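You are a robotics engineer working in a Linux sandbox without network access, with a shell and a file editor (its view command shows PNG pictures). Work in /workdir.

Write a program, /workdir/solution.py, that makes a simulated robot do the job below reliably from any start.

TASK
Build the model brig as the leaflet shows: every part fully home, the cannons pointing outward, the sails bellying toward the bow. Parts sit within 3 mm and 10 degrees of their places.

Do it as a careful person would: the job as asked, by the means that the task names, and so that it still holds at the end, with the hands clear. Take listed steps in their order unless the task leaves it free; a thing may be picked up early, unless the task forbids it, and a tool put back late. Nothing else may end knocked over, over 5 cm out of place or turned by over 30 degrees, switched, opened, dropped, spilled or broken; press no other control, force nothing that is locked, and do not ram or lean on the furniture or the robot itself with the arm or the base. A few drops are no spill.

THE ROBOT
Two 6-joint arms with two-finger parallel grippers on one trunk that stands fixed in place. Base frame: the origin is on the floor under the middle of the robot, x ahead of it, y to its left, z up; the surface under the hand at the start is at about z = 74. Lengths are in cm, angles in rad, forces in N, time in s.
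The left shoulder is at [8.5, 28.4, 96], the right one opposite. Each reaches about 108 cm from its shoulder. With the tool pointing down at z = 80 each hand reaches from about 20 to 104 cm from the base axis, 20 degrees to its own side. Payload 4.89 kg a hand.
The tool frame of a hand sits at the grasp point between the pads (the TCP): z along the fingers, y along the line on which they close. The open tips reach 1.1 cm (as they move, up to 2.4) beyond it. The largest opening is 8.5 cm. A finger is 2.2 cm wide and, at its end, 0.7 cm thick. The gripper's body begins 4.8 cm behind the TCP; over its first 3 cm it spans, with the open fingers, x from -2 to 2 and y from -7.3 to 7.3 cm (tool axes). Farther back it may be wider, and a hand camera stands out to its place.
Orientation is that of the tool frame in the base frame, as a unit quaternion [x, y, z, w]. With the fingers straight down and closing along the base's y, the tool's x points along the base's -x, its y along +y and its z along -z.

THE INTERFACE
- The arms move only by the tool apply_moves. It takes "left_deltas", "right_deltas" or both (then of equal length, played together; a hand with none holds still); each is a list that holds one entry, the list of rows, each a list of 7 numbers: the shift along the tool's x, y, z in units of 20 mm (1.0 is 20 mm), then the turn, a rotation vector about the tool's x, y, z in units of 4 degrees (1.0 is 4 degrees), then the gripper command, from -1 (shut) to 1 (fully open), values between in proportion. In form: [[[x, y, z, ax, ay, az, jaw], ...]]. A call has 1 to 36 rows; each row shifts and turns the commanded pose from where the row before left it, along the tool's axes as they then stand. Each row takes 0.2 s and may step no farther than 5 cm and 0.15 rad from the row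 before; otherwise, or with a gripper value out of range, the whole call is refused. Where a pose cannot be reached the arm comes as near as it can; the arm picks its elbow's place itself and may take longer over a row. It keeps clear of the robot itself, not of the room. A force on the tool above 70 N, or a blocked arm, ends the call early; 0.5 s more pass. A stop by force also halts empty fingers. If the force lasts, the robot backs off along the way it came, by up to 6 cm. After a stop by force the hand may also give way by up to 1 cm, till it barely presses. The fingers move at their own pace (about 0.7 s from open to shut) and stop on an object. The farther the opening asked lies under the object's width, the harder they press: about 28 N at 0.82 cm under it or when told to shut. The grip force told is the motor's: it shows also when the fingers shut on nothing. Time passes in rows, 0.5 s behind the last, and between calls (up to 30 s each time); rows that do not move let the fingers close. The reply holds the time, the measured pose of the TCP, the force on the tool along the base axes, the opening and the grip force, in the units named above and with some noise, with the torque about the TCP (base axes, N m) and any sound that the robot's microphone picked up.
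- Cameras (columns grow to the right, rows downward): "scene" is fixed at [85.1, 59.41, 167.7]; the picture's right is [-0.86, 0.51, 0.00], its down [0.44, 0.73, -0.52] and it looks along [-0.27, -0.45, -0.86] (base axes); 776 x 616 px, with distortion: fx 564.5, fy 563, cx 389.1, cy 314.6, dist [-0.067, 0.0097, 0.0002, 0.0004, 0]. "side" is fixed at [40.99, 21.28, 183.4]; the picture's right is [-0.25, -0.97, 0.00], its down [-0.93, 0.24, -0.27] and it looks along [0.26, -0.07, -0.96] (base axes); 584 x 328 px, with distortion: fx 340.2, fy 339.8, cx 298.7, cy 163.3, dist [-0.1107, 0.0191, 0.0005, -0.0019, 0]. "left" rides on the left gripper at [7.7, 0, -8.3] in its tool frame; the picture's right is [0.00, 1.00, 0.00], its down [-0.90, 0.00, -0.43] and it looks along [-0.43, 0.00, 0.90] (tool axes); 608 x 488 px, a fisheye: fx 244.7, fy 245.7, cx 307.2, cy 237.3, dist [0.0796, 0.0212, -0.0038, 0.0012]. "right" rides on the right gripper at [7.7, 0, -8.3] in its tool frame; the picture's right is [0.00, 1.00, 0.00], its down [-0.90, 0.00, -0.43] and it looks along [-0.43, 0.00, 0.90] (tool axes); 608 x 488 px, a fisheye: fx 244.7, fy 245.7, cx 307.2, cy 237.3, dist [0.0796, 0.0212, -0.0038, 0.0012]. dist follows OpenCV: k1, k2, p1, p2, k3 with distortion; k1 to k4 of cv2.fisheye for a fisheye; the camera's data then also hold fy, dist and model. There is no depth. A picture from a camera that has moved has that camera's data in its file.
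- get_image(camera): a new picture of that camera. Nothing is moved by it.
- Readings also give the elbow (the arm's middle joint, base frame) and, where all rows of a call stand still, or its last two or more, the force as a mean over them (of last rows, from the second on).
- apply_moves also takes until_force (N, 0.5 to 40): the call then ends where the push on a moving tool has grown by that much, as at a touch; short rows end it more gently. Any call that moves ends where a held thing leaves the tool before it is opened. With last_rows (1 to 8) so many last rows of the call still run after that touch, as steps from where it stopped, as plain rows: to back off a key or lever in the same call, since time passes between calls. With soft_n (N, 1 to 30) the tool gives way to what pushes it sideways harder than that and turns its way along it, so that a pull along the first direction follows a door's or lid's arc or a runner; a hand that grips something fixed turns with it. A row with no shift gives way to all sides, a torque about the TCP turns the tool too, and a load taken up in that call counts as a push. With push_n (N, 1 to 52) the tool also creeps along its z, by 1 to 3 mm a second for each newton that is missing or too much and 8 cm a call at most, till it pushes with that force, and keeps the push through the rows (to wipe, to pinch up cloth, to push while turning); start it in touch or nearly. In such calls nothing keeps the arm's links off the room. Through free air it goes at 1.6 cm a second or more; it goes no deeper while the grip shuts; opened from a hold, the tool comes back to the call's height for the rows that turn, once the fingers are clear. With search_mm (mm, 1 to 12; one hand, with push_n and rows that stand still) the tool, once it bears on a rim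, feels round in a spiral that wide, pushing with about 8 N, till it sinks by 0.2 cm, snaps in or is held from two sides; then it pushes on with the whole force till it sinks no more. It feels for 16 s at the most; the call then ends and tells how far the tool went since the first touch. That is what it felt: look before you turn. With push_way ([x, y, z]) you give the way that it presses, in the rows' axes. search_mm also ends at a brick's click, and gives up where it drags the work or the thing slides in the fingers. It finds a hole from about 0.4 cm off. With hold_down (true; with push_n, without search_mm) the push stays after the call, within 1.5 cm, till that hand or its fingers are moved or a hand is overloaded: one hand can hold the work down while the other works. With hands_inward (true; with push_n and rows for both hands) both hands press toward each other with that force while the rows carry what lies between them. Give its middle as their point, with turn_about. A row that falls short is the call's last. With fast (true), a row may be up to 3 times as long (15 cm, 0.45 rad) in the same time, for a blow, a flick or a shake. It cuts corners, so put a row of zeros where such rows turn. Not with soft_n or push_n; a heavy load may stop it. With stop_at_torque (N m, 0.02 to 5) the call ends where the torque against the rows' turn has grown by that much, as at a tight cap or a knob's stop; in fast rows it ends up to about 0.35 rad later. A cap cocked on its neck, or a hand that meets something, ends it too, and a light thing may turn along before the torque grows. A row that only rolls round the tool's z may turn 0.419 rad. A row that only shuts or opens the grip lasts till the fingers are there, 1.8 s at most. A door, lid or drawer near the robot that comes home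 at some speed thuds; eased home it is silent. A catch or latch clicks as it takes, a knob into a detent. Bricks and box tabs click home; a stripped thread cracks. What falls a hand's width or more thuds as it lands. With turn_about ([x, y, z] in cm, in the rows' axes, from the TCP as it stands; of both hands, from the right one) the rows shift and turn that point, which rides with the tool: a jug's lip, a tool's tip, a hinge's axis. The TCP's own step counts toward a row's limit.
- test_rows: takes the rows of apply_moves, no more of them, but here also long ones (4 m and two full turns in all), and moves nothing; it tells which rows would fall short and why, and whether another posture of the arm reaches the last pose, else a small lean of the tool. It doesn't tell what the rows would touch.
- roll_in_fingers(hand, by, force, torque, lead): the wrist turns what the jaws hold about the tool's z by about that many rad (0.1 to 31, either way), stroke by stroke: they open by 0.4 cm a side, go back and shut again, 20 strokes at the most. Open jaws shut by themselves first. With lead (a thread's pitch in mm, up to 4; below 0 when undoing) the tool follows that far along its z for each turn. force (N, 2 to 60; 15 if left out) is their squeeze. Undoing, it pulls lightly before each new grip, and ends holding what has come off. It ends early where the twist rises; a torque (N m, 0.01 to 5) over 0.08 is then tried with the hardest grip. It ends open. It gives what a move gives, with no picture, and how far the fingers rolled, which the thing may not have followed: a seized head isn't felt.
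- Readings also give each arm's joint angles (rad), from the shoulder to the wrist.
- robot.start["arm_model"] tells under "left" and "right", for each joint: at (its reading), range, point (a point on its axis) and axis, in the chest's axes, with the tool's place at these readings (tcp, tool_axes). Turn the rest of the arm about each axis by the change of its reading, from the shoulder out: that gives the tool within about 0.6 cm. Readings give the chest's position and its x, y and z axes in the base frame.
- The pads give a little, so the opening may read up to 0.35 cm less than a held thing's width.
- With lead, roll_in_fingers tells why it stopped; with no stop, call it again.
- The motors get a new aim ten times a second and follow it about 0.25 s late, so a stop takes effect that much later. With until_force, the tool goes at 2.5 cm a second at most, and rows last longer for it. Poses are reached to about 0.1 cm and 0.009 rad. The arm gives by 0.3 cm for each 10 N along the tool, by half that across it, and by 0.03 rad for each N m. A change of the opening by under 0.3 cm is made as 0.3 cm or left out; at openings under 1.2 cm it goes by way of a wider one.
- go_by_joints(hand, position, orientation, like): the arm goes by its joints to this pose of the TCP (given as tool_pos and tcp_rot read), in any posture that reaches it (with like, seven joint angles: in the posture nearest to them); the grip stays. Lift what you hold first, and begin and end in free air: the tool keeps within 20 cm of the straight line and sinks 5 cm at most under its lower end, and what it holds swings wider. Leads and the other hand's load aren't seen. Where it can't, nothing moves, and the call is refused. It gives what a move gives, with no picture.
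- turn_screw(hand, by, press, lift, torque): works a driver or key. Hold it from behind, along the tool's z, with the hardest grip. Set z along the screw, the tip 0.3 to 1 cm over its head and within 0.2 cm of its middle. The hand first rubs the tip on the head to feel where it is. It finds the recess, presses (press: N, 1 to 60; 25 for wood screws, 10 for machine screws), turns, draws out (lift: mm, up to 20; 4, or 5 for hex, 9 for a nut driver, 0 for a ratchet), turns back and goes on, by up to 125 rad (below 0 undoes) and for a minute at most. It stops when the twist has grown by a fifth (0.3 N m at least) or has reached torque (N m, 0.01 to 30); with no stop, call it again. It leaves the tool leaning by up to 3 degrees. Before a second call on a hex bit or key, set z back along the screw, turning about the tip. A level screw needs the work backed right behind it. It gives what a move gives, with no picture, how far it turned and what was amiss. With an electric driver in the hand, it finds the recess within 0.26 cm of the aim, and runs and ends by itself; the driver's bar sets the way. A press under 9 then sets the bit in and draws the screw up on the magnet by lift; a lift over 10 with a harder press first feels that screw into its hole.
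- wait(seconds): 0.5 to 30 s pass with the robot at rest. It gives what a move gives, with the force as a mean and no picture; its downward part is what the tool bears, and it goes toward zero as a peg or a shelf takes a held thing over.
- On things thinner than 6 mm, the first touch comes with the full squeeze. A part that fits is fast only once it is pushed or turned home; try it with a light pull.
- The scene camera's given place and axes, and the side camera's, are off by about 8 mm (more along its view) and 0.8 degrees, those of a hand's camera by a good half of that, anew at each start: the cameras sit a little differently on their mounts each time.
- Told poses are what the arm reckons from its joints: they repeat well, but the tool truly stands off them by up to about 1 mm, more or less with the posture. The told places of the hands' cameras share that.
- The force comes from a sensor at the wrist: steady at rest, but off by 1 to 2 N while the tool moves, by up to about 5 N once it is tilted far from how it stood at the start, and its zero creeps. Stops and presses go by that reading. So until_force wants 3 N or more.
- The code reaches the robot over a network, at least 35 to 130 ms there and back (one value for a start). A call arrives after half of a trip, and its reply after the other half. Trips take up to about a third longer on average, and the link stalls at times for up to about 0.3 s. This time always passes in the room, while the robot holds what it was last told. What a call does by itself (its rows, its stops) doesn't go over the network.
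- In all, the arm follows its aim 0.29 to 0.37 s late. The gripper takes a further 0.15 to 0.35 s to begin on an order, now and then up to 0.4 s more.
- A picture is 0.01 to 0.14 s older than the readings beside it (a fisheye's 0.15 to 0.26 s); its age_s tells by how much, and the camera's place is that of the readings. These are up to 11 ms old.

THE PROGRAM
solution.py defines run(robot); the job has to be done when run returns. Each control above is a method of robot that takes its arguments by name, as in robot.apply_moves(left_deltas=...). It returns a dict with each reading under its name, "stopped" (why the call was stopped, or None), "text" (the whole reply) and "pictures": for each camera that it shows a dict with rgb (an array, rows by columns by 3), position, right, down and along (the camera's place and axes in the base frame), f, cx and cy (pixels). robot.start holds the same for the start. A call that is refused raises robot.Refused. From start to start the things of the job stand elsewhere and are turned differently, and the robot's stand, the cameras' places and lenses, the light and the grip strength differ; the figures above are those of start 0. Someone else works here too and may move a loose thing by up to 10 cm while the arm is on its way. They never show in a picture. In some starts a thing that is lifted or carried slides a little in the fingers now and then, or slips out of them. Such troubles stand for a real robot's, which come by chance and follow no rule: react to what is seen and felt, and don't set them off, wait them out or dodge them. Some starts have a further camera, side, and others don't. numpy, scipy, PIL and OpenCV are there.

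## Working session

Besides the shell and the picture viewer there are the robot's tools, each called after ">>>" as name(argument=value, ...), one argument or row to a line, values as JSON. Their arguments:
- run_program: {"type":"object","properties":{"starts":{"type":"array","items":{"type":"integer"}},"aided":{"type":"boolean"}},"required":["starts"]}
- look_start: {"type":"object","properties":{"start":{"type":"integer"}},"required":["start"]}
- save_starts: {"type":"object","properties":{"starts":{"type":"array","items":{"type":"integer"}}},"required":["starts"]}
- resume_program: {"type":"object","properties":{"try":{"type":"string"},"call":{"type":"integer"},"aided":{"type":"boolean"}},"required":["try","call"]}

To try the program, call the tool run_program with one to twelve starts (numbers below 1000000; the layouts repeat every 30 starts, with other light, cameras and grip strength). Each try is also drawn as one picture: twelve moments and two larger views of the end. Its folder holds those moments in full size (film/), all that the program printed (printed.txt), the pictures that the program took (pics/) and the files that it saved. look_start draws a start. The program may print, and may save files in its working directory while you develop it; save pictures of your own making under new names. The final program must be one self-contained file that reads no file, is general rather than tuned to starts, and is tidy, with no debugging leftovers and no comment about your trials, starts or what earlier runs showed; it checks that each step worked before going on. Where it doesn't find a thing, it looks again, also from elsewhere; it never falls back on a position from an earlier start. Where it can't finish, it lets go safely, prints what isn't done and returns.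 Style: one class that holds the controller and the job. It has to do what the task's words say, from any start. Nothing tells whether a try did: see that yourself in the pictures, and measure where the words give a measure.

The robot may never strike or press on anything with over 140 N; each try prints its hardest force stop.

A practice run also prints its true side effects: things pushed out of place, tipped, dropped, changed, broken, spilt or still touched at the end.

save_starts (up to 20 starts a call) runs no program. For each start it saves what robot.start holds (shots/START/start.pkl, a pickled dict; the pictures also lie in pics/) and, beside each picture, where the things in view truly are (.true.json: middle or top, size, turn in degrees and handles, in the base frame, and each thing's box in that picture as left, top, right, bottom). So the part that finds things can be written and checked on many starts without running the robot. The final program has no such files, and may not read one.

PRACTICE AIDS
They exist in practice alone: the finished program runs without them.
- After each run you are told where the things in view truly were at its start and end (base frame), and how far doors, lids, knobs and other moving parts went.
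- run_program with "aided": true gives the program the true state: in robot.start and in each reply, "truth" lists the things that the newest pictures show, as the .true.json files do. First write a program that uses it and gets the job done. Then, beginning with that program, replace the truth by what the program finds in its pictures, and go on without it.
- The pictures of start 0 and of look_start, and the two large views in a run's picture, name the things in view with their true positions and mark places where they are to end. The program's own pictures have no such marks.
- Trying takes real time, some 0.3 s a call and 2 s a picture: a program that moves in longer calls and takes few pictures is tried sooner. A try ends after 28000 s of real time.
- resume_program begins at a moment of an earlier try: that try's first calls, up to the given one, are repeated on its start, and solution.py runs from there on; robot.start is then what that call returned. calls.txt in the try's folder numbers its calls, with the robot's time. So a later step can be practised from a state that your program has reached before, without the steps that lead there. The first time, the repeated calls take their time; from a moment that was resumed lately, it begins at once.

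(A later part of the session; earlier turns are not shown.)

```bash
cd /workdir && sed -n '/^def arm_posture/,$p' src/d_arm.py; cat src/m_job.py
```

```text
def arm_posture(hand, tool):
    """The elbow, the wrist's two joints, the hand's roll and the reach to spare.

    None if the pose is out of reach or brings the wrist too near the trunk.
    """
    side = 1 if hand == 'right' else -1
    base, along = np.array([6.0, -42.0 * side, 96.0]), tool[:3, 2]
    wrist = tool[:3, 3] - 24.2 * along
    x, y, _ = wrist - base
    if np.hypot(x, y) < 25:
        return None
    azimuth = np.arctan2(y, x) - side * np.arcsin(13.4 / np.hypot(x, y))
    outward, left = np.array([np.cos(azimuth), np.sin(azimuth), 0]), np.array([-np.sin(azimuth), np.cos(azimuth), 0])
    link = np.cross(along, left)
    if norm(link) < 0.4:
        return None
    link = unit(link)
    bend = wrist - 10 * link - 13.4 * side * left
    span = norm(bend - base)
    roll = np.arctan2(tool[:3, 1] @ link, -tool[:3, 0] @ link)
    if not 25 < span < 81.2 or abs(roll) > 2.98 or link @ outward < -0.3:
        return None
    if any(x < 22 and z < 89.5 for x, _, z in (bend, wrist - 10 * link, wrist)):
        return None
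    rise = np.arctan2(bend[2] - base[2], (bend - base) @ outward)
    rise += np.arccos((span ** 2 + 42.5 ** 2 - 39.2 ** 2) / (2 * 42.5 * span))
    elbow = base + 42.5 * (np.cos(rise) * outward + np.sin(rise) * Z)
    return Record(joints=np.array([elbow, bend, wrist - 10 * link, wrist]), roll=roll, spare=81.7 - span)


def grips_of(kind):
    """The ways to hold a part: the tool's pose in its frame, the width and how poor the hold is."""
    if kind.grips is None:
        tools, widths, costs = [], [], []
        for axis, width, middle, breadth, height, reluctance in kind.faces:
            a, b = np.meshgrid(*[np.linspace(-0.9, 0.9, 9)] * 2)
            up = X if axis[2] else Z
            patch = a.reshape(-1, 1) * breadth * np.cross(axis, up) + b.reshape(-1, 1) * height * up
            ample = min(4 * breadth * height, 2.2 * min(2 * breadth, 2.2))
            for tilt, sense in itertools.product(range(0, 360, 15), (1, -1)):
                frame = pose(middle)
                frame[:3, :3] = spin(axis, tilt)[:3, :3] @ np.c_[np.cross(up, sense * axis), sense * axis, -up]
                x, _, z = (patch @ frame[:3, :3]).T
                for aside, reach in itertools.product((0, 0.25, -0.25, 0.5, -0.5, 0.9, -0.9),
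                                                      (-0.4, -0.15, 0.1, 0.35, 0.6, 0.9, 1.2)):
                    area = np.mean((abs(x - aside) < 1.1) & (z < reach)) * 4 * breadth * height
                    if area > min(0.8, 0.7 * ample) and reach < z.max() + 0.45:
                        tools.append(frame @ pose((aside, 0, reach - tip_of(width))))
                        widths.append(width)
                        costs.append(reluctance + 1.2 * (1 - min(area / ample, 1)) + 0.4 * abs(aside) - 0.02 * reach)
        tips = [box(2.2, width + 1.5, tip_of(width), tip_of(width))[::2] for width in widths]
        kind.grips = Record(tools=np.array(tools), widths=np.array(widths), costs=np.array(costs), tips=np.array(tips),
                            fits={})
    return kind.grips


def grip_fits(kind, i):
    """Whether the fingers get to this grip without touching the rest of the part."""
    grips = kind.grips
    if i not in grips.fits:
        cloud = carry(inverse(grips.tools[i]), kind.shape.cloud)
        solid = hand_solid(grips.widths[i] + 0.6)
        grips.fits[i] = all(distance(solid, cloud + back * Z).min() > 0.1 for back in (0, 1.5))
    return grips.fits[i]


def between(start, end, stride, winding=0):
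    """Poses from start to end, at most a row apart; the hand rolls `winding` more full turns."""
    tilt = swing(start[:3, 2], end[:3, 2])
    rest = inverse(tilt @ start) @ end
    roll, tilt = np.arctan2(rest[1, 0], rest[0, 0]) + 2 * np.pi * winding, turn_of(tilt)
    shift = end[:3, 3] - start[:3, 3]
    count = int(max(norm(shift) / stride, np.hypot(roll, norm(tilt)) / 0.14)) + 1
    return [nudged(start, t * shift, t * tilt) @ pose(turn=t * roll * Z) for t in np.arange(1, count + 1) / count]


def aiming(target, away, yaw, tilt):
    """The tool's pose that has its camera look at a target from so far, leaning by `tilt` degrees."""
    tool = spin(Z, yaw) @ DOWN @ spin(Y, -tilt)
    return pose(target - carry(tool, CAMERA + away * Z)) @ tool


# -------------------------------------------------------------------------------- the job

def fixture(shape, place):
    return Record(kind=None, shape=shape, place=place, loose=False)


class BrigBuilder:
    """Drives both arms and builds the brig."""

    def __init__(self, robot):
        self.robot, self.reading = robot, robot.start
        self.kinds = make_kinds()
        self.steps = make_seats(self.kinds)
        self.seats = list(itertools.chain(*self.steps))
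        self.jaw = dict.fromkeys(HANDS, FULL_OPENING)
        self.mount = dict.fromkeys(HANDS, np.eye(4))
        self.load = dict.fromkeys(HANDS)
        self.hull = fixture(make_shape(hull_pieces(), 0.5), None)
        self.mat = None
        self.things = []
        self.cloud = None

    # ---- the robot

    def tool(self, hand):
        tool = pose(self.reading[hand + '_tool_pos'])
        tool[:3, :3] = Rotation.from_quat(self.reading[hand + '_tcp_rot']).as_matrix()
        return tool

    def width(self, hand):
        return self.reading[hand + '_grip_width']

    def follow(self, hand, poses, **options):
        """Takes the tool through these poses, one to a row. Tells whether it got through unstopped."""
        jaw = float(np.clip(2 * self.jaw[hand] / FULL_OPENING - 1, -1, 1))
        steps = [inverse(a) @ b for a, b in zip([self.tool(hand)] + poses, poses)]
        rows = [[*map(float, step[:3, 3] / 2), *map(float, np.degrees(turn_of(step)) / 4), jaw] for step in steps]
        for first in range(0, len(rows), 36):
            self.reading = self.robot.apply_moves(**{hand + '_deltas': [rows[first:first + 36]]}, **options)
            if self.reading['stopped']:
                return False
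        return True

    def move(self, hand, goal, stride=2.0, **options):
        return self.follow(hand, between(self.tool(hand), goal, stride) + [goal], **options)

    def set_jaw(self, hand, opening):
        self.jaw[hand] = min(opening, FULL_OPENING)
        self.follow(hand, [self.tool(hand)])

    def view_of(self, hand, picture):
        screens = [(hand_solid(self.width(hand)).screen, self.tool(hand))]
        other = HANDS[hand == 'left']
        return make_view(picture, self.mount[hand], screens + [(hand_solid(self.width(other)), self.tool(other))])

    def snap(self, hand):
        return self.view_of(hand, self.robot.get_image(camera=hand)['pictures'][hand])

    # ---- what is in the way

    def add(self, thing):
        self.things.append(thing)
        self.cloud = None

    def remove(self, thing):
        self.things = [other for other in self.things if other is not thing]
        self.cloud = None
        if thing.loose:
            thing.kind.last_seen = [thing.place]

    def relocate(self, thing, place):
        thing.place, self.cloud = place, None

    def solids(self, *skip):
        return [(thing.shape, thing.place) for thing in self.things if not any(thing is s for s in skip)]

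    def floor(self, points):
        """The height of the mat or the table under these points."""
        if self.mat is None:
            return np.full(points.shape[:-1], MAT_TOP)
        return np.where(over_mat(self.mat, points, 0.25), MAT_TOP, TABLE_TOP)

    def obstacles(self, skip=()):
        """Points all over the known things."""
        key = tuple(map(id, skip))
        self.cloud = self.cloud or {}
        if key not in self.cloud:
            clouds = [carry(place, shape.cloud) for shape, place in self.solids(*skip)]
            self.cloud[key] = np.vstack(clouds + [np.zeros((1, 3))]).astype(np.float32)
        return self.cloud[key]

    def room(self, hand, tool, opening, load=None, skip=()):
        """How far arm, hand and load would keep from everything, up to 3 cm; below 0 if out of reach."""
        posture = arm_posture(hand, tool)
        if posture is None:
            return -1.0
        room, cloud = 3.0, self.obstacles(skip)
        bodies = [(hand_solid(opening), tool)] + ([(load.shape, tool @ load.grip)] if load else [])
        for solid, place in bodies:
            corners = carry(place, solid.corners)
            room = min(room, (corners[:, 2] - self.floor(corners)).min())
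            near = cloud[cloud[:, 2] > corners[:, 2].min() - room]
            near = carry(inverse(place).astype(np.float32), near)
            near = near[((near > solid.corners.min(0) - room) & (near < solid.corners.max(0) + room)).all(1)]
            if len(near):
                room = min(room, distance(solid, near).min())
        lowest = posture.joints[:, 2].min()
        near = cloud[cloud[:, 2] > lowest - 10][::3]
        for a, b in zip(posture.joints, posture.joints[1:]):
            along = np.clip((near - a) @ (b - a) / norm(b - a) ** 2, 0, 1)
            room = min(room, norm(near - a - along[:, None] * (b - a)).min(initial=99) - 7)
        return min(room, lowest - MAT_TOP - 8)

    # ---- getting about

    def raised(self, hand, tool, height):
        """This pose at that height, drawn in toward the arm's foot as far as its reach demands."""
        inward = unit(np.array([6, 42 if hand == 'left' else -42, 0]) - tool[:3, 3] * (1, 1, 0))
        poses = (nudged(tool, max(height - tool[2, 3], 0) * Z + pull * inward) for pull in range(0, 30, 2))
        return next((p for p in poses if arm_posture(hand, p)), tool)

    def route(self, hand, goal):
        """A clear way to the goal, as low as it may be; None if there is none."""
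        start, load = self.tool(hand), self.load[hand]
        opening = self.width(hand) if load else max(self.width(hand), self.jaw[hand])
        ends = [(end[:3, 3], self.room(hand, end, opening, load)) for end in (start, goal)]

        def reachable(poses):
            postures = [arm_posture(hand, p) for p in poses]
            return all(postures) and all(abs(a.roll - b.roll) < 1 for a, b in zip(postures, postures[1:]))

        @functools.cache
        def leg(i, j):
            a, b = stops[i], stops[j]
            if np.allclose(a, b):
                return [], []
            for winding in (0, -1, 1):
                poses = between(a, b, 2.0, winding)
                if reachable([a] * bool(arm_posture(hand, a)) + poses):
                    checks = [[p, None] for first in range(4) for p in poses[first::4]]
                    return between(a, b, 3.5 if load else 4.5, winding) + [b], checks
            return None

        def clear(checks, margin):
            for check in checks:
                if check[1] is None:
                    check[1] = self.room(hand, check[0], opening, load)
                if check[1] < min(margin, *[room - 0.1 + margin / 8 * norm(check[0][:3, 3] - at) for at, room in ends]):
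                    return False
            return True

        stops, ways = [start, goal], [(0, 1)]
        for z in np.arange(min(start[2, 3], goal[2, 3]) + 3, 126, 4):
            n = len(stops)
            front = pose((max(45, self.mat[0, 3] - 8) if load else 45, (start[1, 3] + goal[1, 3]) / 2, z)) @ DOWN
            stops += [self.raised(hand, start, z), self.raised(hand, goal, z), front]
            ways.insert(n // 3 + 1, (0, n, n + 1, 1))
            ways += [(0, n, n + 2, n + 1, 1)] * int(z > 100)
        for margin, way in itertools.product((1.8, 0.9, 0.3), ways):
            legs = [leg(i, j) for i, j in zip(way, way[1:])]
            if all(legs) and all(clear(checks, margin) for _, checks in legs):
                return [p for poses, _ in legs for p in poses] + [goal]
        return None

    def step_out(self, hand):
        """Eases a hand that has no room above it toward the open. Tells whether it did."""
        def room(way):
            return [self.room(hand, nudged(self.tool(hand), far * way), self.width(hand), self.load[hand])
                    for far in (1, 2.5, 5, 10, 15)]

        if min(room(Z)) > 1:
            return False
        way = max(ROUND[ROUND[:, 2] > 0], key=lambda way: sum(room(way)) + 5 * min(room(way)))
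        return self.move(hand, nudged(self.tool(hand), 5 * way), 0.5, until_force=8)

    def go(self, hand, goal):
        """Follows a clear way to a pose. Tells whether there was one and nothing stopped the hand."""
        poses = self.route(hand, goal) or (self.step_out(hand) and self.route(hand, goal))
        return bool(poses) and self.follow(hand, poses)

    def park(self, hand):
        """Takes a hand to its own side, out of the other's way."""
        side = 1 if hand == 'left' else -1
        goal = pose((38, 62 * side, 106)) @ spin(Z, 40 * side) @ DOWN
        return norm(self.tool(hand)[:3, 3] - goal[:3, 3]) < 3 or self.go(hand, goal)

    def travel(self, hand, goal, opening=None):
        """Goes to a pose by a clear way, once the other hand is aside. Tells whether it arrived."""
        if opening is not None:
            self.jaw[hand] = min(opening, FULL_OPENING)
        if not self.park(HANDS[hand == 'left']) or not self.go(hand, goal):
            return False
        return norm(self.tool(hand)[:3, 3] - goal[:3, 3]) < 1.5 and angle_between(self.tool(hand), goal) < 3

    def look(self, hand, target, away, yaw, tilt=0, past=()):
        """A picture of the target, from the clear pose nearest to the one asked for that sees past these solids."""
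        poses = []
        for turn, lean, more in itertools.product((0, 25, -25, 50, -50), (0, 12, 24, 36, -12, -24), (0, 4, 8, 14)):
            tool = aiming(target, away + more, yaw + turn, tilt + lean)
            hidden = any(hides(solid, carry(inverse(place), target[None]), carry(inverse(place) @ tool, CAMERA), 0.2)[0]
                         for solid, place in past)
            poses.append((abs(turn) / 25 + abs(lean) / 12 + more / 4 + 10 * hidden, tool))
        for _, tool in sorted(poses, key=lambda entry: entry[0]):
            if self.room(hand, tool, self.jaw[hand]) > 2.5 and self.travel(hand, tool):
                return self.snap(hand)
        return None
```

```bash
cd /workdir && cat src/n_survey.py; cat src/h_parts.py
```

```text
    # ---- finding things

    def find_ship(self, ahead):
        """Finds the hull, and from its deck how each hand's camera sits. Gives the pictures taken."""
        self.mount = dict.fromkeys(HANDS, np.eye(4))
        views = [self.look('right', np.array([ahead, y, DECK_TOP]), 35, 0) for y in (-8, 18)]
        place, match = find_hull(list(filter(None, views)))
        self.note('hull', match, place)
        if match < 0.55:
            return []
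        self.hull.place, views, places = place, [], []
        with self.keeping_high():
            for hand in HANDS[::-1]:
                own = []
                for x, *stance in ((0, 27, 0, 0), (4, 21, -80, 0), (-8, 22, -30, 25), (-4, 21, 80, 0), (6, 22, 30, 25)):
                    own += filter(None, [self.look(hand, carry(place, x * X), *stance)])
                if len(own) < 3:
                    return []
                fitted, self.mount[hand], share = calibrate(own, find_hull(own, place)[0])
                self.note('calibrated', share)
                if share < 0.5:
                    return []
                views, places = views + own, places + [fitted]
        apart = inverse(places[0]) @ places[1]
        self.hull.place = places[0] @ pose(apart[:3, 3] / 2, turn_of(apart) / 2)
        self.add(self.hull)
        return views

    @contextlib.contextmanager
    def keeping_high(self, kind=None):
        """Keeps the hands above whatever may stand about the hull unseen, and above a part of this kind on its deck."""
        height = np.clip(kind.shape.corners[:, 2].max() if kind else 0, 5, None)
        guard = fixture(make_shape([(box(100, 40, -8, 5, 0, -5), 'mat'), (box(40, 10, 4, height + 0.1), 'mat')], 2),
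                        self.hull.place)
        for hand in HANDS:
            if self.tool(hand)[2, 3] < DECK_TOP + height + 5:
                self.go(hand, self.raised(hand, self.tool(hand), DECK_TOP + height + 6))
        self.add(guard)
        try:
            yield
        finally:
            self.remove(guard)

    def sweep(self, spread=1.0, yaw=0, kind=None):
        """Pictures from all over the mat, or spread wider."""
        spots = {'left': [(-8, 0), (-8, 19), (-8, 38), (10, 38), (10, 19)],
                 'right': [(10, 0), (10, -19), (10, -38), (-8, -38), (-8, -19)]}
        with self.keeping_high(kind):
            views = [self.look(hand, carry(self.mat, np.array([x, y, 0]) * spread), 26, yaw)
                     for hand in HANDS for x, y in spots[hand]]
        return list(filter(None, views))

    def survey(self):
        """Finds the hull, the mat, the leaflet and the parts. Tells whether the hull was found."""
        views = self.find_ship(62) or self.find_ship(74) or self.find_ship(50)
        if views:
            self.mat = find_mat(views, self.hull.place)
            views += self.sweep()
            self.mat = find_mat(views, self.hull.place)
            place, match = find_leaflet(views, self.mat)
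            if match > 0.6:
                self.add(fixture(make_shape(leaflet_pieces(), 1.2), place))
            self.discover(views, bench_ground(self.mat, self.mat[:3, 3], MAT_HALF + 13))
        return bool(views)

    def loose(self, kind=None):
        return [thing for thing in self.things if thing.loose and (kind is None or thing.kind is kind)]

    def missing(self):
        """The kinds of the parts that are neither in their seats nor known to lie anywhere."""
        kinds = []
        for seats in self.steps:
            count = sum(seat.part is None for seat in seats) - len(self.loose(seats[0].kind))
            kinds += [seats[0].kind] * count
        return kinds

    def lacks(self, kind):
        return any(other is kind for other in self.missing())

    def discover(self, views, ground, kind=None):
        """Looks on some ground for the missing parts; one of this kind may also lie anyhow. Gives those found."""
        found = find_parts(self.missing(), views, ground, self.solids()) if views and self.missing() else []
        rival = min((thing for thing in found if thing.kind is kind), key=lambda thing: thing.share, default=None)
        if len(views) > 1 and self.lacks(kind) and not (rival and rival.sure and rival.share > 0.5):
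            plain = [(thing.rest.shape, thing.place) for thing in found if thing is not rival]
            stray = find_stray(kind, views, ground, self.solids() + plain)
            self.note('stray', *[t and f'{t.score:.0f}/{t.share:.2f}' for t in (stray, rival)])
            if stray and not (rival and stray.merit < (1.5 if lie_alike(stray, rival) else 1.25) * rival.merit):
                found = [thing for thing in found if thing is not rival] + [stray]
        for thing in found:
            self.add(thing)
            stand = thing.rest.stand
            if stand and not any(shape is stand.shape and norm(place[:2, 3] - thing.place[:2, 3]) < 1.5
                                 for shape, place in self.solids()):
                self.add(fixture(stand.shape, thing.place @ stand.place))
        return found

    def forget_gone(self, views):
        """Forgets the loose parts whose places these pictures show to be bare. Gives those parts."""
        gone = []
        for thing in self.loose():
            centre = carry(thing.place, thing.rest.centre)
            near = [view for view in views if norm(view.pose[:3, 3] - centre) < 35 and sees(view, centre[None])[0]]
            if near:
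                others = self.solids(thing)
                charts = [make_chart(view, bench_ground(self.mat, centre, 0), others) for view in near]
                score = rate(thing.rest, thing.place[None], charts, trust(charts, np.float32([centre]), 4))[0]
                if score < -1.5 and fit_part(thing, near, others)[1] < 0.42:
                    self.remove(thing)
                    gone.append(thing)
        return gone

    def pictures(self, point, stances, past=()):
        """Pictures about a point from these stances (offset, distance, yaw, tilt), by the nearer hand if it can."""
        for hand in sorted(HANDS, key=lambda hand: norm(self.tool(hand)[:3, 3] - point)):
            views = list(filter(None, [self.look(hand, point + offset, *stance, past) for offset, *stance in stances]))
            if len(views) > 1:
                break
        return views

    def look_round(self, point, away, tilt, past=()):
        """Pictures of a spot from three sides."""
        return self.pictures(point, [(0, away, yaw, tilt) for yaw in (-55, 0, 55)], past)

    def examine(self, thing):
        """Looks closely at a part whose lie is in doubt, and finds it anew."""
        centre = carry(thing.place, thing.rest.centre)
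        views = self.look_round(centre, 12 + 1.5 * thing.shape.radius, 33, self.solids(thing))
        self.remove(thing)
        found = self.discover(views, bench_ground(self.mat, centre, 7), thing.kind)
        for other in found:
            other.sure = True
        if not any(other.kind is thing.kind for other in found):
            self.rescan(centre, thing.kind)

    def rescan(self, point, kind):
        """Looks afresh at everything about a spot, where a part of this kind may have got to."""
        point = np.array([*point[:2], MAT_TOP])
        stances = [((-4, -4, 0), 26, 25, 15), ((9, -8, 0), 26, 60, 0),
                   ((9, 8, 0), 26, -60, 0), ((-4, 4, 0), 26, -25, 15)]
        with self.keeping_high(kind):
            views = self.pictures(point, stances)
        self.forget_gone(views)
        self.discover(views, bench_ground(self.mat, point, 17), kind)

    def search(self, kind):
        """Looks for a part of this kind all over the bench, ever wider, and closely along the ship."""
        for spread, yaw in ((1.0, 0), (1.3, 45), (0.8, -45)):
            if self.lacks(kind):
                views = self.sweep(spread, yaw, kind)
                self.forget_gone(views)
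                for thing in self.loose():
                    if spread > 1 and (not thing.sure or kind.alike and thing.kind.alike):
                        self.remove(thing)
                self.discover(views, bench_ground(self.mat, self.mat[:3, 3], MAT_HALF + 20))
            for x in (-9, 9, 28, -28):
                if self.lacks(kind):
                    self.rescan(carry(self.hull.place, spread * x * X), kind)

    def shift_ship(self, change):
        for thing in [self.hull] + [seat.part for seat in self.seats if seat.part]:
            self.relocate(thing, change @ thing.place)

    def sight_deck(self, view, at, others, reaches=(6, 3, 2, 1.5)):
        """Corrects the ship's pose by the pockets' rims about a point. Tells whether they were there."""
        stiffness, moved = springs((0.2, 0.2, 0.01), (0.02, 0.02, 0.5)), np.zeros(6)
        for reach in reaches:
            hull = nudged(self.hull.place, moved[:3], moved[3:], at)
            rims, gain, miss, clear = measure_rims(view, hull, reach, others)
            weights = 1 / (1 + (norm(rims - at) / 7) ** 2)
            moved += solve_robustly(np.c_[gain, np.cross(rims - at, gain)], miss, clear * weights, stiffness, moved,
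                                    0.3 * reach)
        share = (weights * clear * (abs(miss) < 1)).sum() / (weights.sum() + 3)
        self.note('rims', len(rims), share, moved)
        if share > 0.25:
            self.shift_ship(nudged(np.eye(4), moved[:3], moved[3:], at))
        return share > 0.25

    def refind_ship(self, hand):
        """Finds the hull anew when it is not where it was."""
        middle = self.hull.place[:3, 3]
        views = list(filter(None, [self.look(hand, middle, 32, yaw, 10) for yaw in (-40, 40)]))
        place, match = find_hull(views, self.hull.place)
        if match > 0.4:
            self.shift_ship(place @ inverse(self.hull.place))
            for view in views:
                self.sight_deck(view, place[:3, 3], self.solids(self.hull), (8, 6, 4, 3, 2.5))

# -------------------------------------------------------------------------- finding parts

# A cell of a chart has for its backdrop 0 (not known) or the number of a paint; some paints come mixed with others.
BACKDROPS = {name: 0 if name == 'print' else i + 1 for i, name in enumerate(PAINTS)}
MIXED_WITH = {'table': {'mat': 1, 'shadow': 0.04}, 'tan': {'shadow': 0.02}, 'black': {'brass': 0.2}}
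SHADES, CELL = 40, 0.2


@functools.cache
def evidence_table():
    """For each backdrop and colour, the log odds of each paint against that backdrop."""
    levels = np.float32((np.arange(SHADES) + 0.5) ** 2 * 280 / SHADES ** 2)
    colours, likely = tones(np.array(list(itertools.product(levels, repeat=3)))), {}
    for name, (spread, *shades) in PAINTS.items():
        spreads = np.array([0.15 + spread, spread, spread])
        apart = norm((colours[:, None] - tones(np.array(shades))) / spreads)
        likely[name] = ((1 + apart ** 2 / 6) ** -4.5).mean(1, keepdims=True) / spreads.prod()
    paints = np.hstack(list(likely.values()))
    stray, table = 0.1 * paints.mean(1, keepdims=True) + 0.01, [np.zeros_like(paints)]
    for name in PAINTS:
        backdrop = likely[name] + sum(weight * likely[other] for other, weight in MIXED_WITH.get(name, {}).items())
        table.append(np.log((paints + 0.1 * backdrop + 0.5 * stray) / (backdrop + stray)))
    return np.float32(np.vstack(table))


def evidence_rows(backdrops, colours):
    shades = np.minimum(np.sqrt(colours / 280) * SHADES, SHADES - 1).astype(np.int32)
    return backdrops * SHADES ** 3 + shades @ (SHADES ** 2, SHADES, 1)


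def clarity(shape, place, views, others):
    """How clearly a shape's edges show at a place, and its paints rather than the bench or the deck."""
    total, area = 0.0, 0.5
    at, ways = carry(place, shape.skin_at), shape.skin_way @ place[:3, :3].T
    for view in views:
        areas = shape.skin_area * np.maximum((unit(view.pose[:3, 3] - at) * ways).sum(1), 0)
        areas *= sees(view, at + 0.08 * ways, others + [(shape, place)])
        areas *= shape.skin_paint != list(PAINTS).index('cloth')
        colours = colours_at(view, at[None])[0]
        odds = [evidence_table()[evidence_rows(BACKDROPS[name], colours), shape.skin_paint]
                for name in ('table', 'tan')]
        total, area = total + areas @ np.minimum(*odds), area + areas.sum()
    return total / area + 5 * (fit_edges(shape, place, views, springs([0.08] * 3, (1, 1, 2)), others)[1] - 0.25)


def make_chart(view, ground, others):
    """A picture laid on the mat's level; each cell holds its row of the evidence table and its backdrop's height."""
    eye = view.pose[:3, 3]
    low, high = np.maximum(ground.low - 16, eye[:2] - 42), np.minimum(ground.high + 16, eye[:2] + 42)
    grid = level_grid((low + high) / 2, np.maximum(high - low, 2), CELL, MAT_TOP)
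    colours, seen = rectified(view, grid)
    seen = cv2.erode(np.uint8(seen), np.ones((3, 3)), borderValue=0)
    chart = Record(eye=np.float32(eye), grid=np.float32(grid), tops=np.float32(np.where(seen, 0, np.inf)),
                   rows=np.int32(evidence_rows(ground.shows(grid), colours)))
    for shape, place in others:
        cover(chart, shape, place)
    return chart


def cells_behind(chart, points):
    """The columns and the rows of the cells before which these points appear."""
    stretch = np.float32((chart.eye[2] - MAT_TOP) / CELL) / np.maximum(chart.eye[2] - points[..., 2], 1)
    below = (chart.eye - chart.grid[0, 0]) / np.float32(CELL) + np.float32(0.5)
    return [((points[..., i] - chart.eye[i]) * stretch + below[i]).astype(np.int32) for i in (0, 1)]


def read_chart(chart, points):
    """The rows of the evidence table for what the chart shows at these points; 0 where they are hidden."""
    cells = np.ravel_multi_index(cells_behind(chart, points)[::-1], chart.rows.shape, mode='clip')
    return chart.rows.take(cells) * (points[..., 2] > chart.tops.take(cells))


def cover(chart, shape, place):
    """Draws a known thing into a chart, as the backdrop of what lies before it."""
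    back = inverse(place)
    for hull, (corners, paint) in zip(shape.hulls, shape.pieces):
        contour = cv2.convexHull(np.stack(cells_behind(chart, carry(place, corners)), 1))
        mask = cv2.fillConvexPoly(np.zeros_like(chart.rows, np.uint8), contour, BACKDROPS[paint] + 1)
        cv2.polylines(mask, [contour], True, 1, 2)
        cells, planes = np.flatnonzero(mask), np.unique(hull.equations.round(4), axis=0)
        eye = planes @ np.r_[carry(back, chart.eye), 1]
        if len(cells) and eye.max() > 0:
            planes, eye = np.float32(planes[eye > 0] @ back), np.float32(eye[eye > 0, None])
            foot = np.minimum(planes[:, :3] @ chart.grid.reshape(-1, 3)[cells].T + planes[:, 3:], 0)
            tops = MAT_TOP + (chart.eye[2] - MAT_TOP) * (foot / (foot - eye)).min(0)
            tops = np.maximum(tops, carry(place, corners)[:, 2].min() + 0.01)
            cells, tops = cells[tops > chart.tops.take(cells)], tops[tops > chart.tops.take(cells)]
            chart.tops.put(cells, tops)
            chart.rows.put(cells, chart.rows.take(cells) % SHADES ** 3 + np.int32(mask.take(cells) - 1) * SHADES ** 3)


def trust(charts, points, most):
    """How much each chart counts for each point: the nearest few that see it count."""
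    weights = np.array([(read_chart(c, points) > 0) * (25 / np.maximum(norm(points - c.eye), 18)) ** 3 for c in charts])
    weights[weights < np.sort(weights, 0)[-min(most, len(charts))]] = 0
    return weights / (weights.sum(0) + 0.1)


def rate(rest, places, charts, trusts, count=300):
    """The evidence, in cm², that the charts give for a part resting so at each of these poses."""
    shape, places = rest.shape, np.float32(places)
    pick = slice(None, None, max(1, len(shape.skin_at) // count))
    points = carry(places, np.float32(shape.skin_at[pick]))
    total = np.zeros(len(places))
    for chart, weights in zip(charts, np.broadcast_to(trusts, (len(charts), len(places)))):
        i = np.flatnonzero(weights)
        if len(i):
            eyes = ((chart.eye - places[i, :3, 3])[:, None] @ places[i, :3, :3])[:, 0]
            areas = shown_areas(shape, unit(eyes - np.float32(rest.centre)), pick)
            evidence = evidence_table()[read_chart(chart, points[i]), shape.skin_paint[pick]]
            total[i] += weights[i] * (areas * evidence).sum(1) * pick.step
    return total


def rests_of(kind):
    """The ways in which a part stays put: on its stand, or on a face of its outline."""
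    if kind.rests is None:
        shape = kind.shape
        centre = np.average([hull.points.mean(0) for hull in shape.hulls], 0, [hull.volume for hull in shape.hulls])
        planes = ConvexHull(shape.corners).equations
        heights = -(planes[:, :3] @ centre + planes[:, 3])
        kind.rests, downs = [], []
        for i in np.argsort(heights):
            down = planes[i, :3]
            steady = heights[i] < heights[planes[:, :3] @ down > 0.99].min() + 1e-3
            inside = (planes[:, :3] @ (centre + (heights[i] - 1e-3) * down) + planes[:, 3]).max() < 0
            if steady and inside and heights[i] < 2 * heights.min() and not any(down @ other > 0.95 for other in downs):
                downs += [variant[:3, :3] @ down for variant in kind.variants]
                kind.rests.append(Record(kind=kind, shape=shape, centre=centre, stand=None,
                                         place=pose(heights[i] * Z) @ swing(down, -Z) @ pose(-centre)))
        if kind.stand:
            both = shape.pieces + [(carry(kind.stand.place, c), paint) for c, paint in kind.stand.shape.pieces]
            kind.rests.append(Record(kind=kind, shape=make_shape(both, 0.3), centre=centre, stand=kind.stand,
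                                     place=pose(-centre * (1, 1, 0)) @ inverse(kind.stand.place)))
        for rest in kind.rests:
            rest.wide = norm(carry(rest.place, rest.shape.corners)[:, :2]).max()
    return kind.rests


def dropped(rest, places, ground):
    """These poses, raised or sunk till the shape touches the ground."""
    points, places = carry(places, rest.stand.place[None, :3, 3] if rest.stand else rest.shape.cloud), places.copy()
    places[:, 2, 3] -= (points[..., 2] - ground.height(points)).min(1)
    return places


def guesses(rest, charts, ground):
    """Rough poses at which a part might rest so: the best for each neighbourhood and heading."""
    feet = level_grid((ground.low + ground.high) / 2, ground.high - ground.low, 0.6, 0).reshape(-1, 3)
    feet[:, 2] = ground.height(feet)
    centres = np.float32(feet + carry(rest.place, rest.centre))
    trusts, odds = trust(charts, centres, 4), evidence_table()[:, np.unique(rest.shape.skin_paint)].max(1)
    likely = np.flatnonzero((trusts * [np.minimum(odds[read_chart(c, centres)], 2) for c in charts]).sum(0) > 0.9)
    full = 360 / len(rest.kind.variants) if abs(rest.place[2, 2]) > 0.9 else 360
    yaws = np.linspace(0, full, int(full * rest.wide / 50) + 4)[1:]
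    turns, scores = np.array([spin(Z, yaw) @ rest.place for yaw in yaws]), np.zeros((len(feet), len(yaws)))
    for first in range(0, len(likely), 100):
        batch = likely[first:first + 100]
        places = np.repeat(turns[None], len(batch), 0)
        places[..., :3, 3] += feet[batch, None]
        scores[batch] = rate(rest, places.reshape(-1, 4, 4), charts, trusts[:, batch].repeat(len(yaws), 1),
                             90).reshape(len(batch), -1)
    kept, feet, scores = [], feet[likely], scores[likely]
    while len(kept) < 60 and scores.max(initial=0) > 2:
        i, j = np.unravel_index(scores.argmax(), scores.shape)
        kept.append(Record(rest=rest, place=pose(feet[i]) @ turns[j], score=scores[i, j], at=feet[i]))
        alike = abs((yaws - yaws[j] + full / 2) % full - full / 2) < min(50, full / 3)
        scores[np.outer(norm(feet - feet[i]) < 1.5, alike)] = 0
    return kept


def shaken_about(place, rest, size, count, turning, noise):
    """A pose, and others that are shifted and turned about the outer axes by about so many cm."""
    shifts, turns = noise.normal(size=(2, count, 3)) * size * (np.arange(count) > 0)[:, None]
    about, places = carry(place, rest.centre), np.repeat(place[None], count, 0)
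    turns = Rotation.from_rotvec(turns * turning / rest.wide).as_matrix()
    places[:, :3, :3] = turns @ place[:3, :3]
    places[:, :3, 3] = about + shifts + turns @ (place[:3, 3] - about)
    return places


def polish(guess, charts, trusts, ground):
    """Shakes a guess about, keeping what the charts like best and what lies lowest."""
    rest, noise = guess.rest, np.random.default_rng(0)
    guess.on_edge = np.ptp(ground.height(carry(guess.place, 1.2 * rest.shape.corners))) > 0 and not rest.stand
    for size in (0.4, 0.3, 0.2, 0.12) + (0.3, 0.2, 0.12) * bool(guess.on_edge):
        places = shaken_about(guess.place, rest, size, 50, (guess.on_edge, guess.on_edge, 1.3), noise)
        places = dropped(rest, places, ground)
        scores = rate(rest, places, charts, trusts)
        best = (scores - 4 * (places[:, 2, :3] @ rest.centre + places[:, 2, 3])).argmax()
        guess.place, guess.score = places[best], scores[best]


def views_on(shape, place, views, others):
    """The nearest few views that show most of a shape."""
    points = carry(place, shape.cloud[::20])
    views = sorted(views, key=lambda view: norm(view.pose[:3, 3] - place[:3, 3]))
    return list(itertools.islice((view for view in views if sees(view, points, others).mean() > 0.5), 4))


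def fit_part(thing, views, others):
    """Fits a loose part's edges to pictures. Gives its pose and the share of them that they bear out."""
    stiffness = springs((0.5, 0.5, 0.02), (0.1, 0.1, 8)) if thing.upright else springs((0.3, 0.3, 0.06), (3, 3, 6))
    return fit_edges(thing.rest.shape, thing.place, views, stiffness, others)


def make_part(guess, views, ground, others):
    """A guess fitted by its edges, and set level if it stands nearly so."""
    rest, place = guess.rest, guess.place
    if guess.on_edge:
        place = fit_edges(rest.shape, place, views, springs([0.3] * 3, [8] * 3), others, reaches=(6, 4, 3, 2))[0]
    upright = place[2, 2] > 0.993 and not rest.stand
    if upright:
        place = nudged(place, turn=turn_of(swing(place[:3, 2], Z)), about=carry(place, rest.centre))
        levels = ground.height(carry(place, rest.shape.corners))
        place[2, 3] = levels[abs(levels - place[2, 3]).argmin()]
    thing = Record(kind=rest.kind, shape=rest.kind.shape, place=place, loose=True, upright=upright, rest=rest,
                   sure=not guess.on_edge and bool(upright or rest.stand), views=views)
    thing.place, thing.share = fit_part(thing, views, others)
    return thing


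def foremost(rivals, each, share):
    """The guesses that come within this share of the best score, at most so many for each rest."""
    ranked = sorted(rivals, key=lambda guess: -guess.score)
    return ranked[:1] + [guess for i, guess in enumerate(ranked) if i and guess.score > share * ranked[0].score
                         and sum(other.rest is guess.rest for other in ranked[:i]) < each]


def lie_alike(one, other):
    """Whether two finds are of one kind and lie much the same way."""
    turn = min(angle_between(one.place @ variant, other.place) for variant in one.kind.variants)
    return one.kind is other.kind and turn < 20 and norm(one.place[:3, 3] - other.place[:3, 3]) < 2.5


def look_alikes(guess):
    """What a sail on its post may be mistaken for: one of either size, with its middle or an end at the same spot."""
    return [Record(rest=rests_of(kind)[-1], place=guess.place @ pose(shift * Y), on_edge=False, upright=False)
            for kind in guess.rest.kind.alike for shift in (-1.8, 0, 1.8)
            if guess.rest.stand and (shift or kind is not guess.rest.kind)]


def best_of(rivals, views, charts, ground, others):
    """The part that best explains the spot on which these guesses compete."""
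    trusts = trust(charts, np.float32([carry(rivals[0].place, rivals[0].rest.centre)]), 6)
    for guess in rivals:
        polish(guess, charts, trusts, ground)
    rivals = foremost(rivals, 2, 0.65)[:8]
    rivals += [other for guess in rivals[:3] for other in look_alikes(guess)]
    views = views_on(rivals[0].rest.shape, rivals[0].place, views, others)
    things = [make_part(guess, views, ground, others) for guess in rivals]
    for thing in things:
        thing.score = rate(thing.rest, thing.place[None], charts, trusts)[0]
        thing.merit = thing.score * (0.1 + thing.share)
    best = max(things, key=lambda thing: thing.merit)
    best.sure &= best.share > 0.38 and all(lie_alike(t, best) or 1.25 * t.merit < best.merit for t in things)
    return best


def find_parts(wanted, views, ground, others):
    """Looks on some ground for parts of the wanted kinds, the clearest first; `others` are known to be there."""
    charts, found = [make_chart(view, ground, others) for view in views], []

    def lacking(kind):
        return sum(other is kind for other in wanted) > sum(thing.kind is kind for thing in found)

    for on_stand in (True, False):
        kinds = filter(lacking, {kind.name: kind for kind in wanted}.values())
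        pool = [guess for kind in kinds for rest in rests_of(kind) if bool(rest.stand) == on_stand
                for guess in guesses(rest, charts, ground)]
        for _ in range(2 * len(wanted) + 8):
            pool = sorted((g for g in pool if g.score > 2 and lacking(g.rest.kind)), key=lambda g: -g.score)
            if not pool:
                break
            lead = pool[0]
            near = [norm(g.at - lead.at) < 2.5 for g in pool]
            rivals = foremost(itertools.compress(pool, near), 4, 0.55)[:16]
            best = best_of(rivals, views, charts, ground, others + [(t.rest.shape, t.place) for t in found])
            pool = [g for g, gone in zip(pool, near) if not gone]
            if best.share > (0.35 if on_stand else 0.25) and best.score > (15 if on_stand else 3):
                found.append(best)
                for chart in charts:
                    cover(chart, best.rest.shape, best.place)
                for g in pool:
                    if norm(g.at - lead.at) < best.shape.radius + g.rest.shape.radius + 2:
                        trusts = trust(charts, np.float32([carry(g.place, g.rest.centre)]), 4)
                        g.score = rate(g.rest, g.place[None], charts, trusts, 90)[0]
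    return found
```

```bash
cd /workdir && cat t44.py t46.py | head -120; cat dev_tail.py devlib.py | head -150
```

```text
from devlib import *
import re
np.set_printoptions(precision=2)
for r in sys.argv[1:]:
    D=loadrun(r); L=open(f'runs/{r}/log.txt').read()
    for blk in L.split('===== ')[1:]:
        name=blk.split(' SEAT')[0]
        if name not in('wide sail','narrow sail','topmast','pennant'): continue
        out=[]
        b=BrigBuilder(Record(start={})); notes=[]; b.note=lambda *a: notes.append(a)
        def world(i):
            b.things=[]; s=D['shots'][i]; b.reading=s['last']
            for n,p,loose in s['world']:
                if n=='hull': b.hull.place=p.copy(); b.add(b.hull)
            for n,p,loose in s['world']:
                if n and n!='hull':
                    t=Record(kind=b.kinds[n],shape=b.kinds[n].shape,place=p,loose=loose,upright=False,rest=rests_of(b.kinds[n])[-1]); b.add(t)
                    for seat in b.seats:
                        if not loose and seat.kind is t.kind and norm(b.seat_place(seat)[:3,3]-p[:3,3])<0.5: seat.part=t
            return view_at(D,i)
        m=re.search(r'picture (\d+) (\w+)\napproach (\S+) \[(.*?)\] \[(.*?)\]',blk)
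        if m and 'sail' in name:
            v=world(int(m[1])); t=min(b.loose(b.kinds[name]),key=lambda t:norm(t.place[:2,3]-v.tool[:2,3]))
            p,sh=fit_part(t,[v],b.solids(t)); d=inverse(t.place)@p
            out.append(f'appr {float(m[3]):.2f}->{sh:.2f} {d[:3,3]-np.array(m[4].split(),float)} {(np.degrees(turn_of(d))-np.array(m[5].split(),float)).round(1)}')
        m=re.search(r'picture (\d+) (\w+)\nload (\S+) (\S+)\nrefit_load 0 shift \[(.*?)\] turn \[(.*?)\]\nsupport (\S+) \[(.*?)\]',blk)
        if m:
            v=world(int(m[1])); h=m[2]; k=b.kinds[name]; a=v.s['load'][1]; b.load[h]=Record(kind=k,shape=k.shape,grip=a.copy())
            b.refit_load(h,v); g=b.load[h].grip
            if 'sail' in name: out.append(f'load {float(m[4]):.2f}->{notes[-1][2]:.2f} {g[:3,3]-a[:3,3]-np.array(m[5].split(),float)} {(np.degrees(turn_of(g@inverse(a)))-np.array(m[6].split(),float)).round(1)}')
            seat=min([s for s in b.seats if s.kind is k],key=lambda s:norm(b.seat_place(s)[:2,3]-(v.tool@g)[:2,3]))
            b.sight_seat(seat,v,h); out.append(f'sup {float(m[7]):.2f}->{notes[-1][1]:.2f} {notes[-1][2]-np.array(m[8].split(),float)}')
        print(r[-2:],name[:6],' | '.join(out),'SEARCHED' if 'searched' in blk else '')
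from devlib import *
import re,os,collections
kinds=make_kinds(); hs=make_shape(hull_pieces(),0.5)
HOME={'cannon':82.87,'boat':82.8,'deck house':83.48,'helm':83.6,'mast':86.1,'wide sail':88.0,'topmast':95.57,'narrow sail':96.4,'pennant':101.0}
np.set_printoptions(precision=2)
def marks(r):
    f=f'runs/{r}/marks.pkl'
    if not os.path.exists(f):
        D=loadrun(r); out=[]; before=None
        for i,s in enumerate(D['shots']):
            if s['load'] and 'stage' not in s: before=i
            if 'stage' in s:
                n,g=s['load']; at=carry(tool_of(s['last'],s['cam'])@g,kinds[n].shape.middle)
                T=[x for x in s['truth'] if NAMES.get(x['name'],x['name'])==n and norm(np.array(x['centre'])-at)<2.5]
                out.append(dict(run=r[-2:],i=i,name=n,shot=s,before=D['shots'][before],mount=D['mount'],truth=T[0] if T else None))
        pickle.dump(out,open(f,'wb'))
    return pickle.load(open(f,'rb'))
def allmarks(): return [m for r in sorted(os.listdir('runs')) if r[:3] in('025',) for m in marks(r)]
def viewof(m,which='shot'): return view_at(dict(shots=[m[which]],mount=m['mount']),0)
if __name__=='__main__':
    rows=collections.defaultdict(list)
    for m in allmarks():
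        s=m['shot']; g=(inverse(s['seat'])@tool_of(s['last'],s['cam'])@s['load'][1])[2,3]; t=m['truth']
        if s['stage']=='touch': rows[m['name']].append([m['run']])
        rows[m['name']][-1].append((s['stage'][0],g,t['centre'][2]-HOME[m['name']] if t else np.nan,t['tilt'] if t else -1))
    for k,v in rows.items():
        print(k,len(v))
        for row in v:
            if any(abs(x[1])>0.15 or x[2]>0.12 or x[3]>3 for x in row[1:]): print('  ',row[0],' | '.join(f'{a} {g:.2f} true {z:.1f} tilt {t}' for a,g,z,t in row[1:]))

import pickle, time, builtins, traceback
np.set_printoptions(precision=2, suppress=True, linewidth=200)
_log = open('log.txt', 'w')
def log(*a): builtins.print(*[round(float(x), 3) if isinstance(x, (float, np.floating)) else x for x in a], file=_log, flush=True)
NAMES={'ship cannon':'cannon','ship boat':'boat','ship helm':'helm','thick mast':'mast'}
def truth_place(x):
    n=NAMES.get(x['name'],x['name']); c=x['centre']; z=x['foot_top_z'][0]; p=pose((c[0],c[1],z))@spin(Z,x['yaw'])
    if n=='cannon': p=p@spin(Z,180)@pose((0,-0.75,0))
    if n=='pennant': p=p@pose((-1.3,0,0))
    if 'sail' in n:
        p=p@pose((-0.8,0,0)); p[2,3]=x['foot_top_z'][1]-1.72
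    return n,p
def brief(p): return f'{p[:3,3]} {np.degrees(turn_of(p)).round(1)}'

class Spy:
    def __init__(s, robot): s.r=robot; s.start=robot.start; s.Refused=robot.Refused; s.n=0; s.shots=[]; s.cases=[]; s.truth={}; s.last=robot.start; s.keep(robot.start); s.t=0
    def keep(s, r):
        for x in r.get('truth') or []: s.truth[x['name'],tuple(x['centre'])]=x
    def apply_moves(s, **k):
        r=s.r.apply_moves(**k); s.n+=1; h='left' if 'left_deltas' in k else 'right'; s.last=r
        o={a:b for a,b in k.items() if 'deltas' not in a and a!='push_way'}
        log(f"  [{s.n}] t={r['clock']:.0f}",h[0],len(k[h+'_deltas'][0]),o or '',np.array(r[h+'_tool_pos']),'F',r[h+'_contact_force'],'w',r[h+'_grip_width'],(r['stopped'] or '')[:150])
        for k2 in r:
            if 'sound' in k2 or 'heard' in k2: log('SOUND',k2,r[k2])
        return r
    def get_image(s, camera):
        r=s.r.get_image(camera=camera); s.n+=1; s.keep(r)
        p=dict(r['pictures'][camera]); p['cam']=camera; p['last']={k:v for k,v in s.last.items() if k not in('pictures','arm_model','truth')}; p['truth']=r.get('truth'); p['n']=s.n
        p['rgb']=cv2.imencode('.png',p['rgb'],[cv2.IMWRITE_PNG_COMPRESSION,1])[1]
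        s.shots.append(p); log(f'  [{s.n}] picture',len(s.shots)-1,camera)
        return r

def show(x): return brief(x) if isinstance(x,np.ndarray) and x.shape==(4,4) else x
def about(t): return f'{t.kind.name} {brief(t.place)} up {t.place[2,2]:.2f} sc {t.score:.0f} sh {t.share:.2f} {"sure" if t.sure else "UNSURE"}'
class Dev(BrigBuilder):
    def note(self,*a):
        if a[0] is not None: log(*map(show,a))
    def snap(self,hand):
        v=super().snap(hand); v.n=len(self.robot.shots)-1; s=self.robot.shots[-1]
        s['world']=[(t.kind.name if t.kind else 'hull' if t is self.hull else None,t.place.copy(),t.loose) for t in self.things]
        s['load']=self.load[hand] and (self.load[hand].kind.name,self.load[hand].grip.copy())
        return v
    def refit_load(self,hand,view,below):
        a=self.load[hand].grip; super().refit_load(hand,view,below); b=self.load[hand].grip
        log('refit_load',0,'shift',b[:3,3]-a[:3,3],'turn',np.degrees(turn_of(b@inverse(a))))
    def discover(self,views,ground,kind=None):
        m=[k.name for k in self.missing()]
        self.robot.cases.append(dict(views=[v.n for v in views],low=ground.low,high=ground.high,kind=kind and kind.name,missing=m,mat=self.mat,world=[(t.kind.name if t.kind else t.shape.pieces,t.place) for t in self.things]))
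        f=super().discover(views,ground,kind); log('DISCOVER',len(views),'views, case',len(self.robot.cases)-1,'views, missing',m if len(m)<9 else len(m),'cpu',time.process_time())
        for t in f: log('   found',about(t))
        return f
    def forget_gone(self,views):
        g=super().forget_gone(views)
        if g: log('GONE',[about(t) for t in g])
        return g
    def carry_out(self,p):
        x=p.thing; log('=====',x.kind.name,'SEAT' if p.seat else 'RELAY',brief(x.place),p.hand,'cost',p.cost,'w',p.width,p.opening,p.release,'tool',brief(p.tool),'cpu',time.process_time())
        self.seating=bool(p.seat); ok=super().carry_out(p)
        if not ok: log('FAILED',x.kind.name)
        return ok
    def go(self,hand,goal):
        x=self.load[hand]
        if 'DROP' in globals() and x and self.seating and x.kind.name not in self.dropped:
            self.dropped.add(x.kind.name); poses=self.route(hand,goal)
            if poses and self.rng.random()<DROP:
                n=max(2,int(len(poses)*self.rng.uniform(*WHEN))); self.follow(hand,poses[:n])
                log('DROPPING',x.kind.name,'rel hull',(self.tool(hand)@x.grip-self.hull.place)[:3,3]); self.set_jaw(hand,x.width+2.5); self.set_jaw(hand,0); return False
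        return super().go(hand,goal)
    def push_home(self,hand,place,search):
        x,up=self.load[hand],place[:3,2]; mode='plain'
        if 'SPOIL' in globals() and x.kind.name not in self.spoilt:
            self.spoilt.add(x.kind.name); mode=self.rng.choice(['plain','search','leave'],p=SPOIL if x.kind.depth<1 else (0.5,0.5,0))
            if mode!='plain':
                a=self.rng.normal()*0.5+self.rng.choice([0,np.pi]); t=self.tool(hand); r=self.rng.uniform(0.12,0.25)+0.15*(mode=='leave')
                d=r*(np.cos(a)*unit(np.cross(t[:3,1],up))+np.sin(a)*t[:3,1]*(mode=='search' or self.rng.random()<0.4)); log('SPOIL',mode,d); self.settle_at(hand,nudged(t,d),up)
        if mode!='leave': return super().push_home(hand,place,search)
        self.move(hand,nudged(self.tool(hand),-1.4*up),0.12,until_force=6); self.press(hand,-up,10); self.press(hand,-up,2); return True
    def push_free(self,thing):
        log('PUSH_FREE',about(thing)); ok=super().push_free(thing); log('PUSHED_FREE',ok,brief(thing.place)); return ok
    def step_out(self,hand):
        ok=super().step_out(hand); log('STEP_OUT',ok); return ok
    def route(self,hand,goal):
        r=super().route(hand,goal)
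        if not r: log('NO ROUTE',hand,brief(goal))
        return r
for _n in ('examine','rescan','sweep','refind_ship','set_down','inspect'):
    def _f(self,*a,_n=_n,**k): log(_n.upper()); return getattr(BrigBuilder,_n)(self,*a,**k)
    setattr(Dev,_n,_f)
def run(robot):
    spy=Spy(robot); d=Dev(spy)
    if 'SKIP' in globals():
        d.inspect=lambda:0; fill=d.fill
        d.fill=lambda seats: seats[0].kind.name in SKIP or fill(seats[:1] if 'ONE' in globals() else seats)
    d.dropped=set(); d.spoilt=set(); d.rng=np.random.default_rng(int(1000*sum(robot.start['left_tool_pos']))+int(robot.start['pictures']['left']['rgb'].sum()))
    if 'DROP' in globals():
        fill0=d.fill; d.inspect=lambda:0
        def fill1(seats):
            ok=fill0(seats)
            if not ok: log('STEP FAILED',seats[0].kind.name)
            return ok or not seats[0].kind.stand and not seats[0].under
        d.fill=fill1
    if 'CLOSE' in globals():
        ins=d.inspect
        def ins1():
            ok=ins(); log('CLOSE')
            for s in d.seats[:7]+d.seats[-2:]:
                if s.part: d.shows(s.part,[],s.part.clarity/3)
            return ok
        d.inspect=ins1
    try: d.build()
    except Exception: log(traceback.format_exc()); raise
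    finally:
        for i in range(0,len(spy.shots),60): pickle.dump(spy.shots[i:i+60],open(f'shots{i//60:02d}.pkl','wb'))
        pickle.dump(dict(shots=[],cases=spy.cases,mount=d.mount,hull=d.hull.place,mat=d.mat,truth=list(spy.truth.values())),open('shots.pkl','wb')); log('cpu',time.process_time())
from lib import *
NAMES={'ship cannon':'cannon','ship boat':'boat','ship helm':'helm','thick mast':'mast'}
def all_truth(k):
    out={}
    for f in glob.glob(f'/workdir/shots/{k}/pics/*.true.json'):
        for x in json.load(open(f))['things']: out[x['name'],tuple(x['centre'])]=x
    return list(out.values())
def truth_place(x):
    n=NAMES.get(x['name'],x['name']); c=x['centre']; z=x['foot_top_z'][0]; p=pose((c[0],c[1],z))@spin(Z,x['yaw'])
    if n=='cannon': p=p@spin(Z,180)@pose((0,-0.75,0))
    if n=='pennant': p=p@pose((-1.3,0,0))
    if 'sail' in n:
        p=p@pose((-0.8,0,0)); p[2,3]=x['foot_top_z'][1]-1.72
    return n,p
def fake_world(b,tr):
    b.mat=Record(place=b.hull.place@pose((1.5,-4.5,-7.3)),half=np.array([44,18.]))
    for x in tr:
        n,p=truth_place(x); k=b.kinds[n]
        if x['tilt']>10: 
            b.add(Record(kind=None,shape=make_shape([(box(5,5,0,3),'red')],0.5),place=p,loose=False)); continue
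        b.add(Record(kind=k,shape=k.shape,place=p,loose=True,resting=True))
        if k.stand: b.add(Record(kind=None,shape=k.stand.shape,place=p@k.stand.place,loose=False))
    b.add(Record(kind=None,shape=make_shape([(box(0.2,70,0,30),'white')],1.0),place=pose(b.hull.place[:3,3]+(15,-5,-8))@spin(Y,30),loose=False))
```

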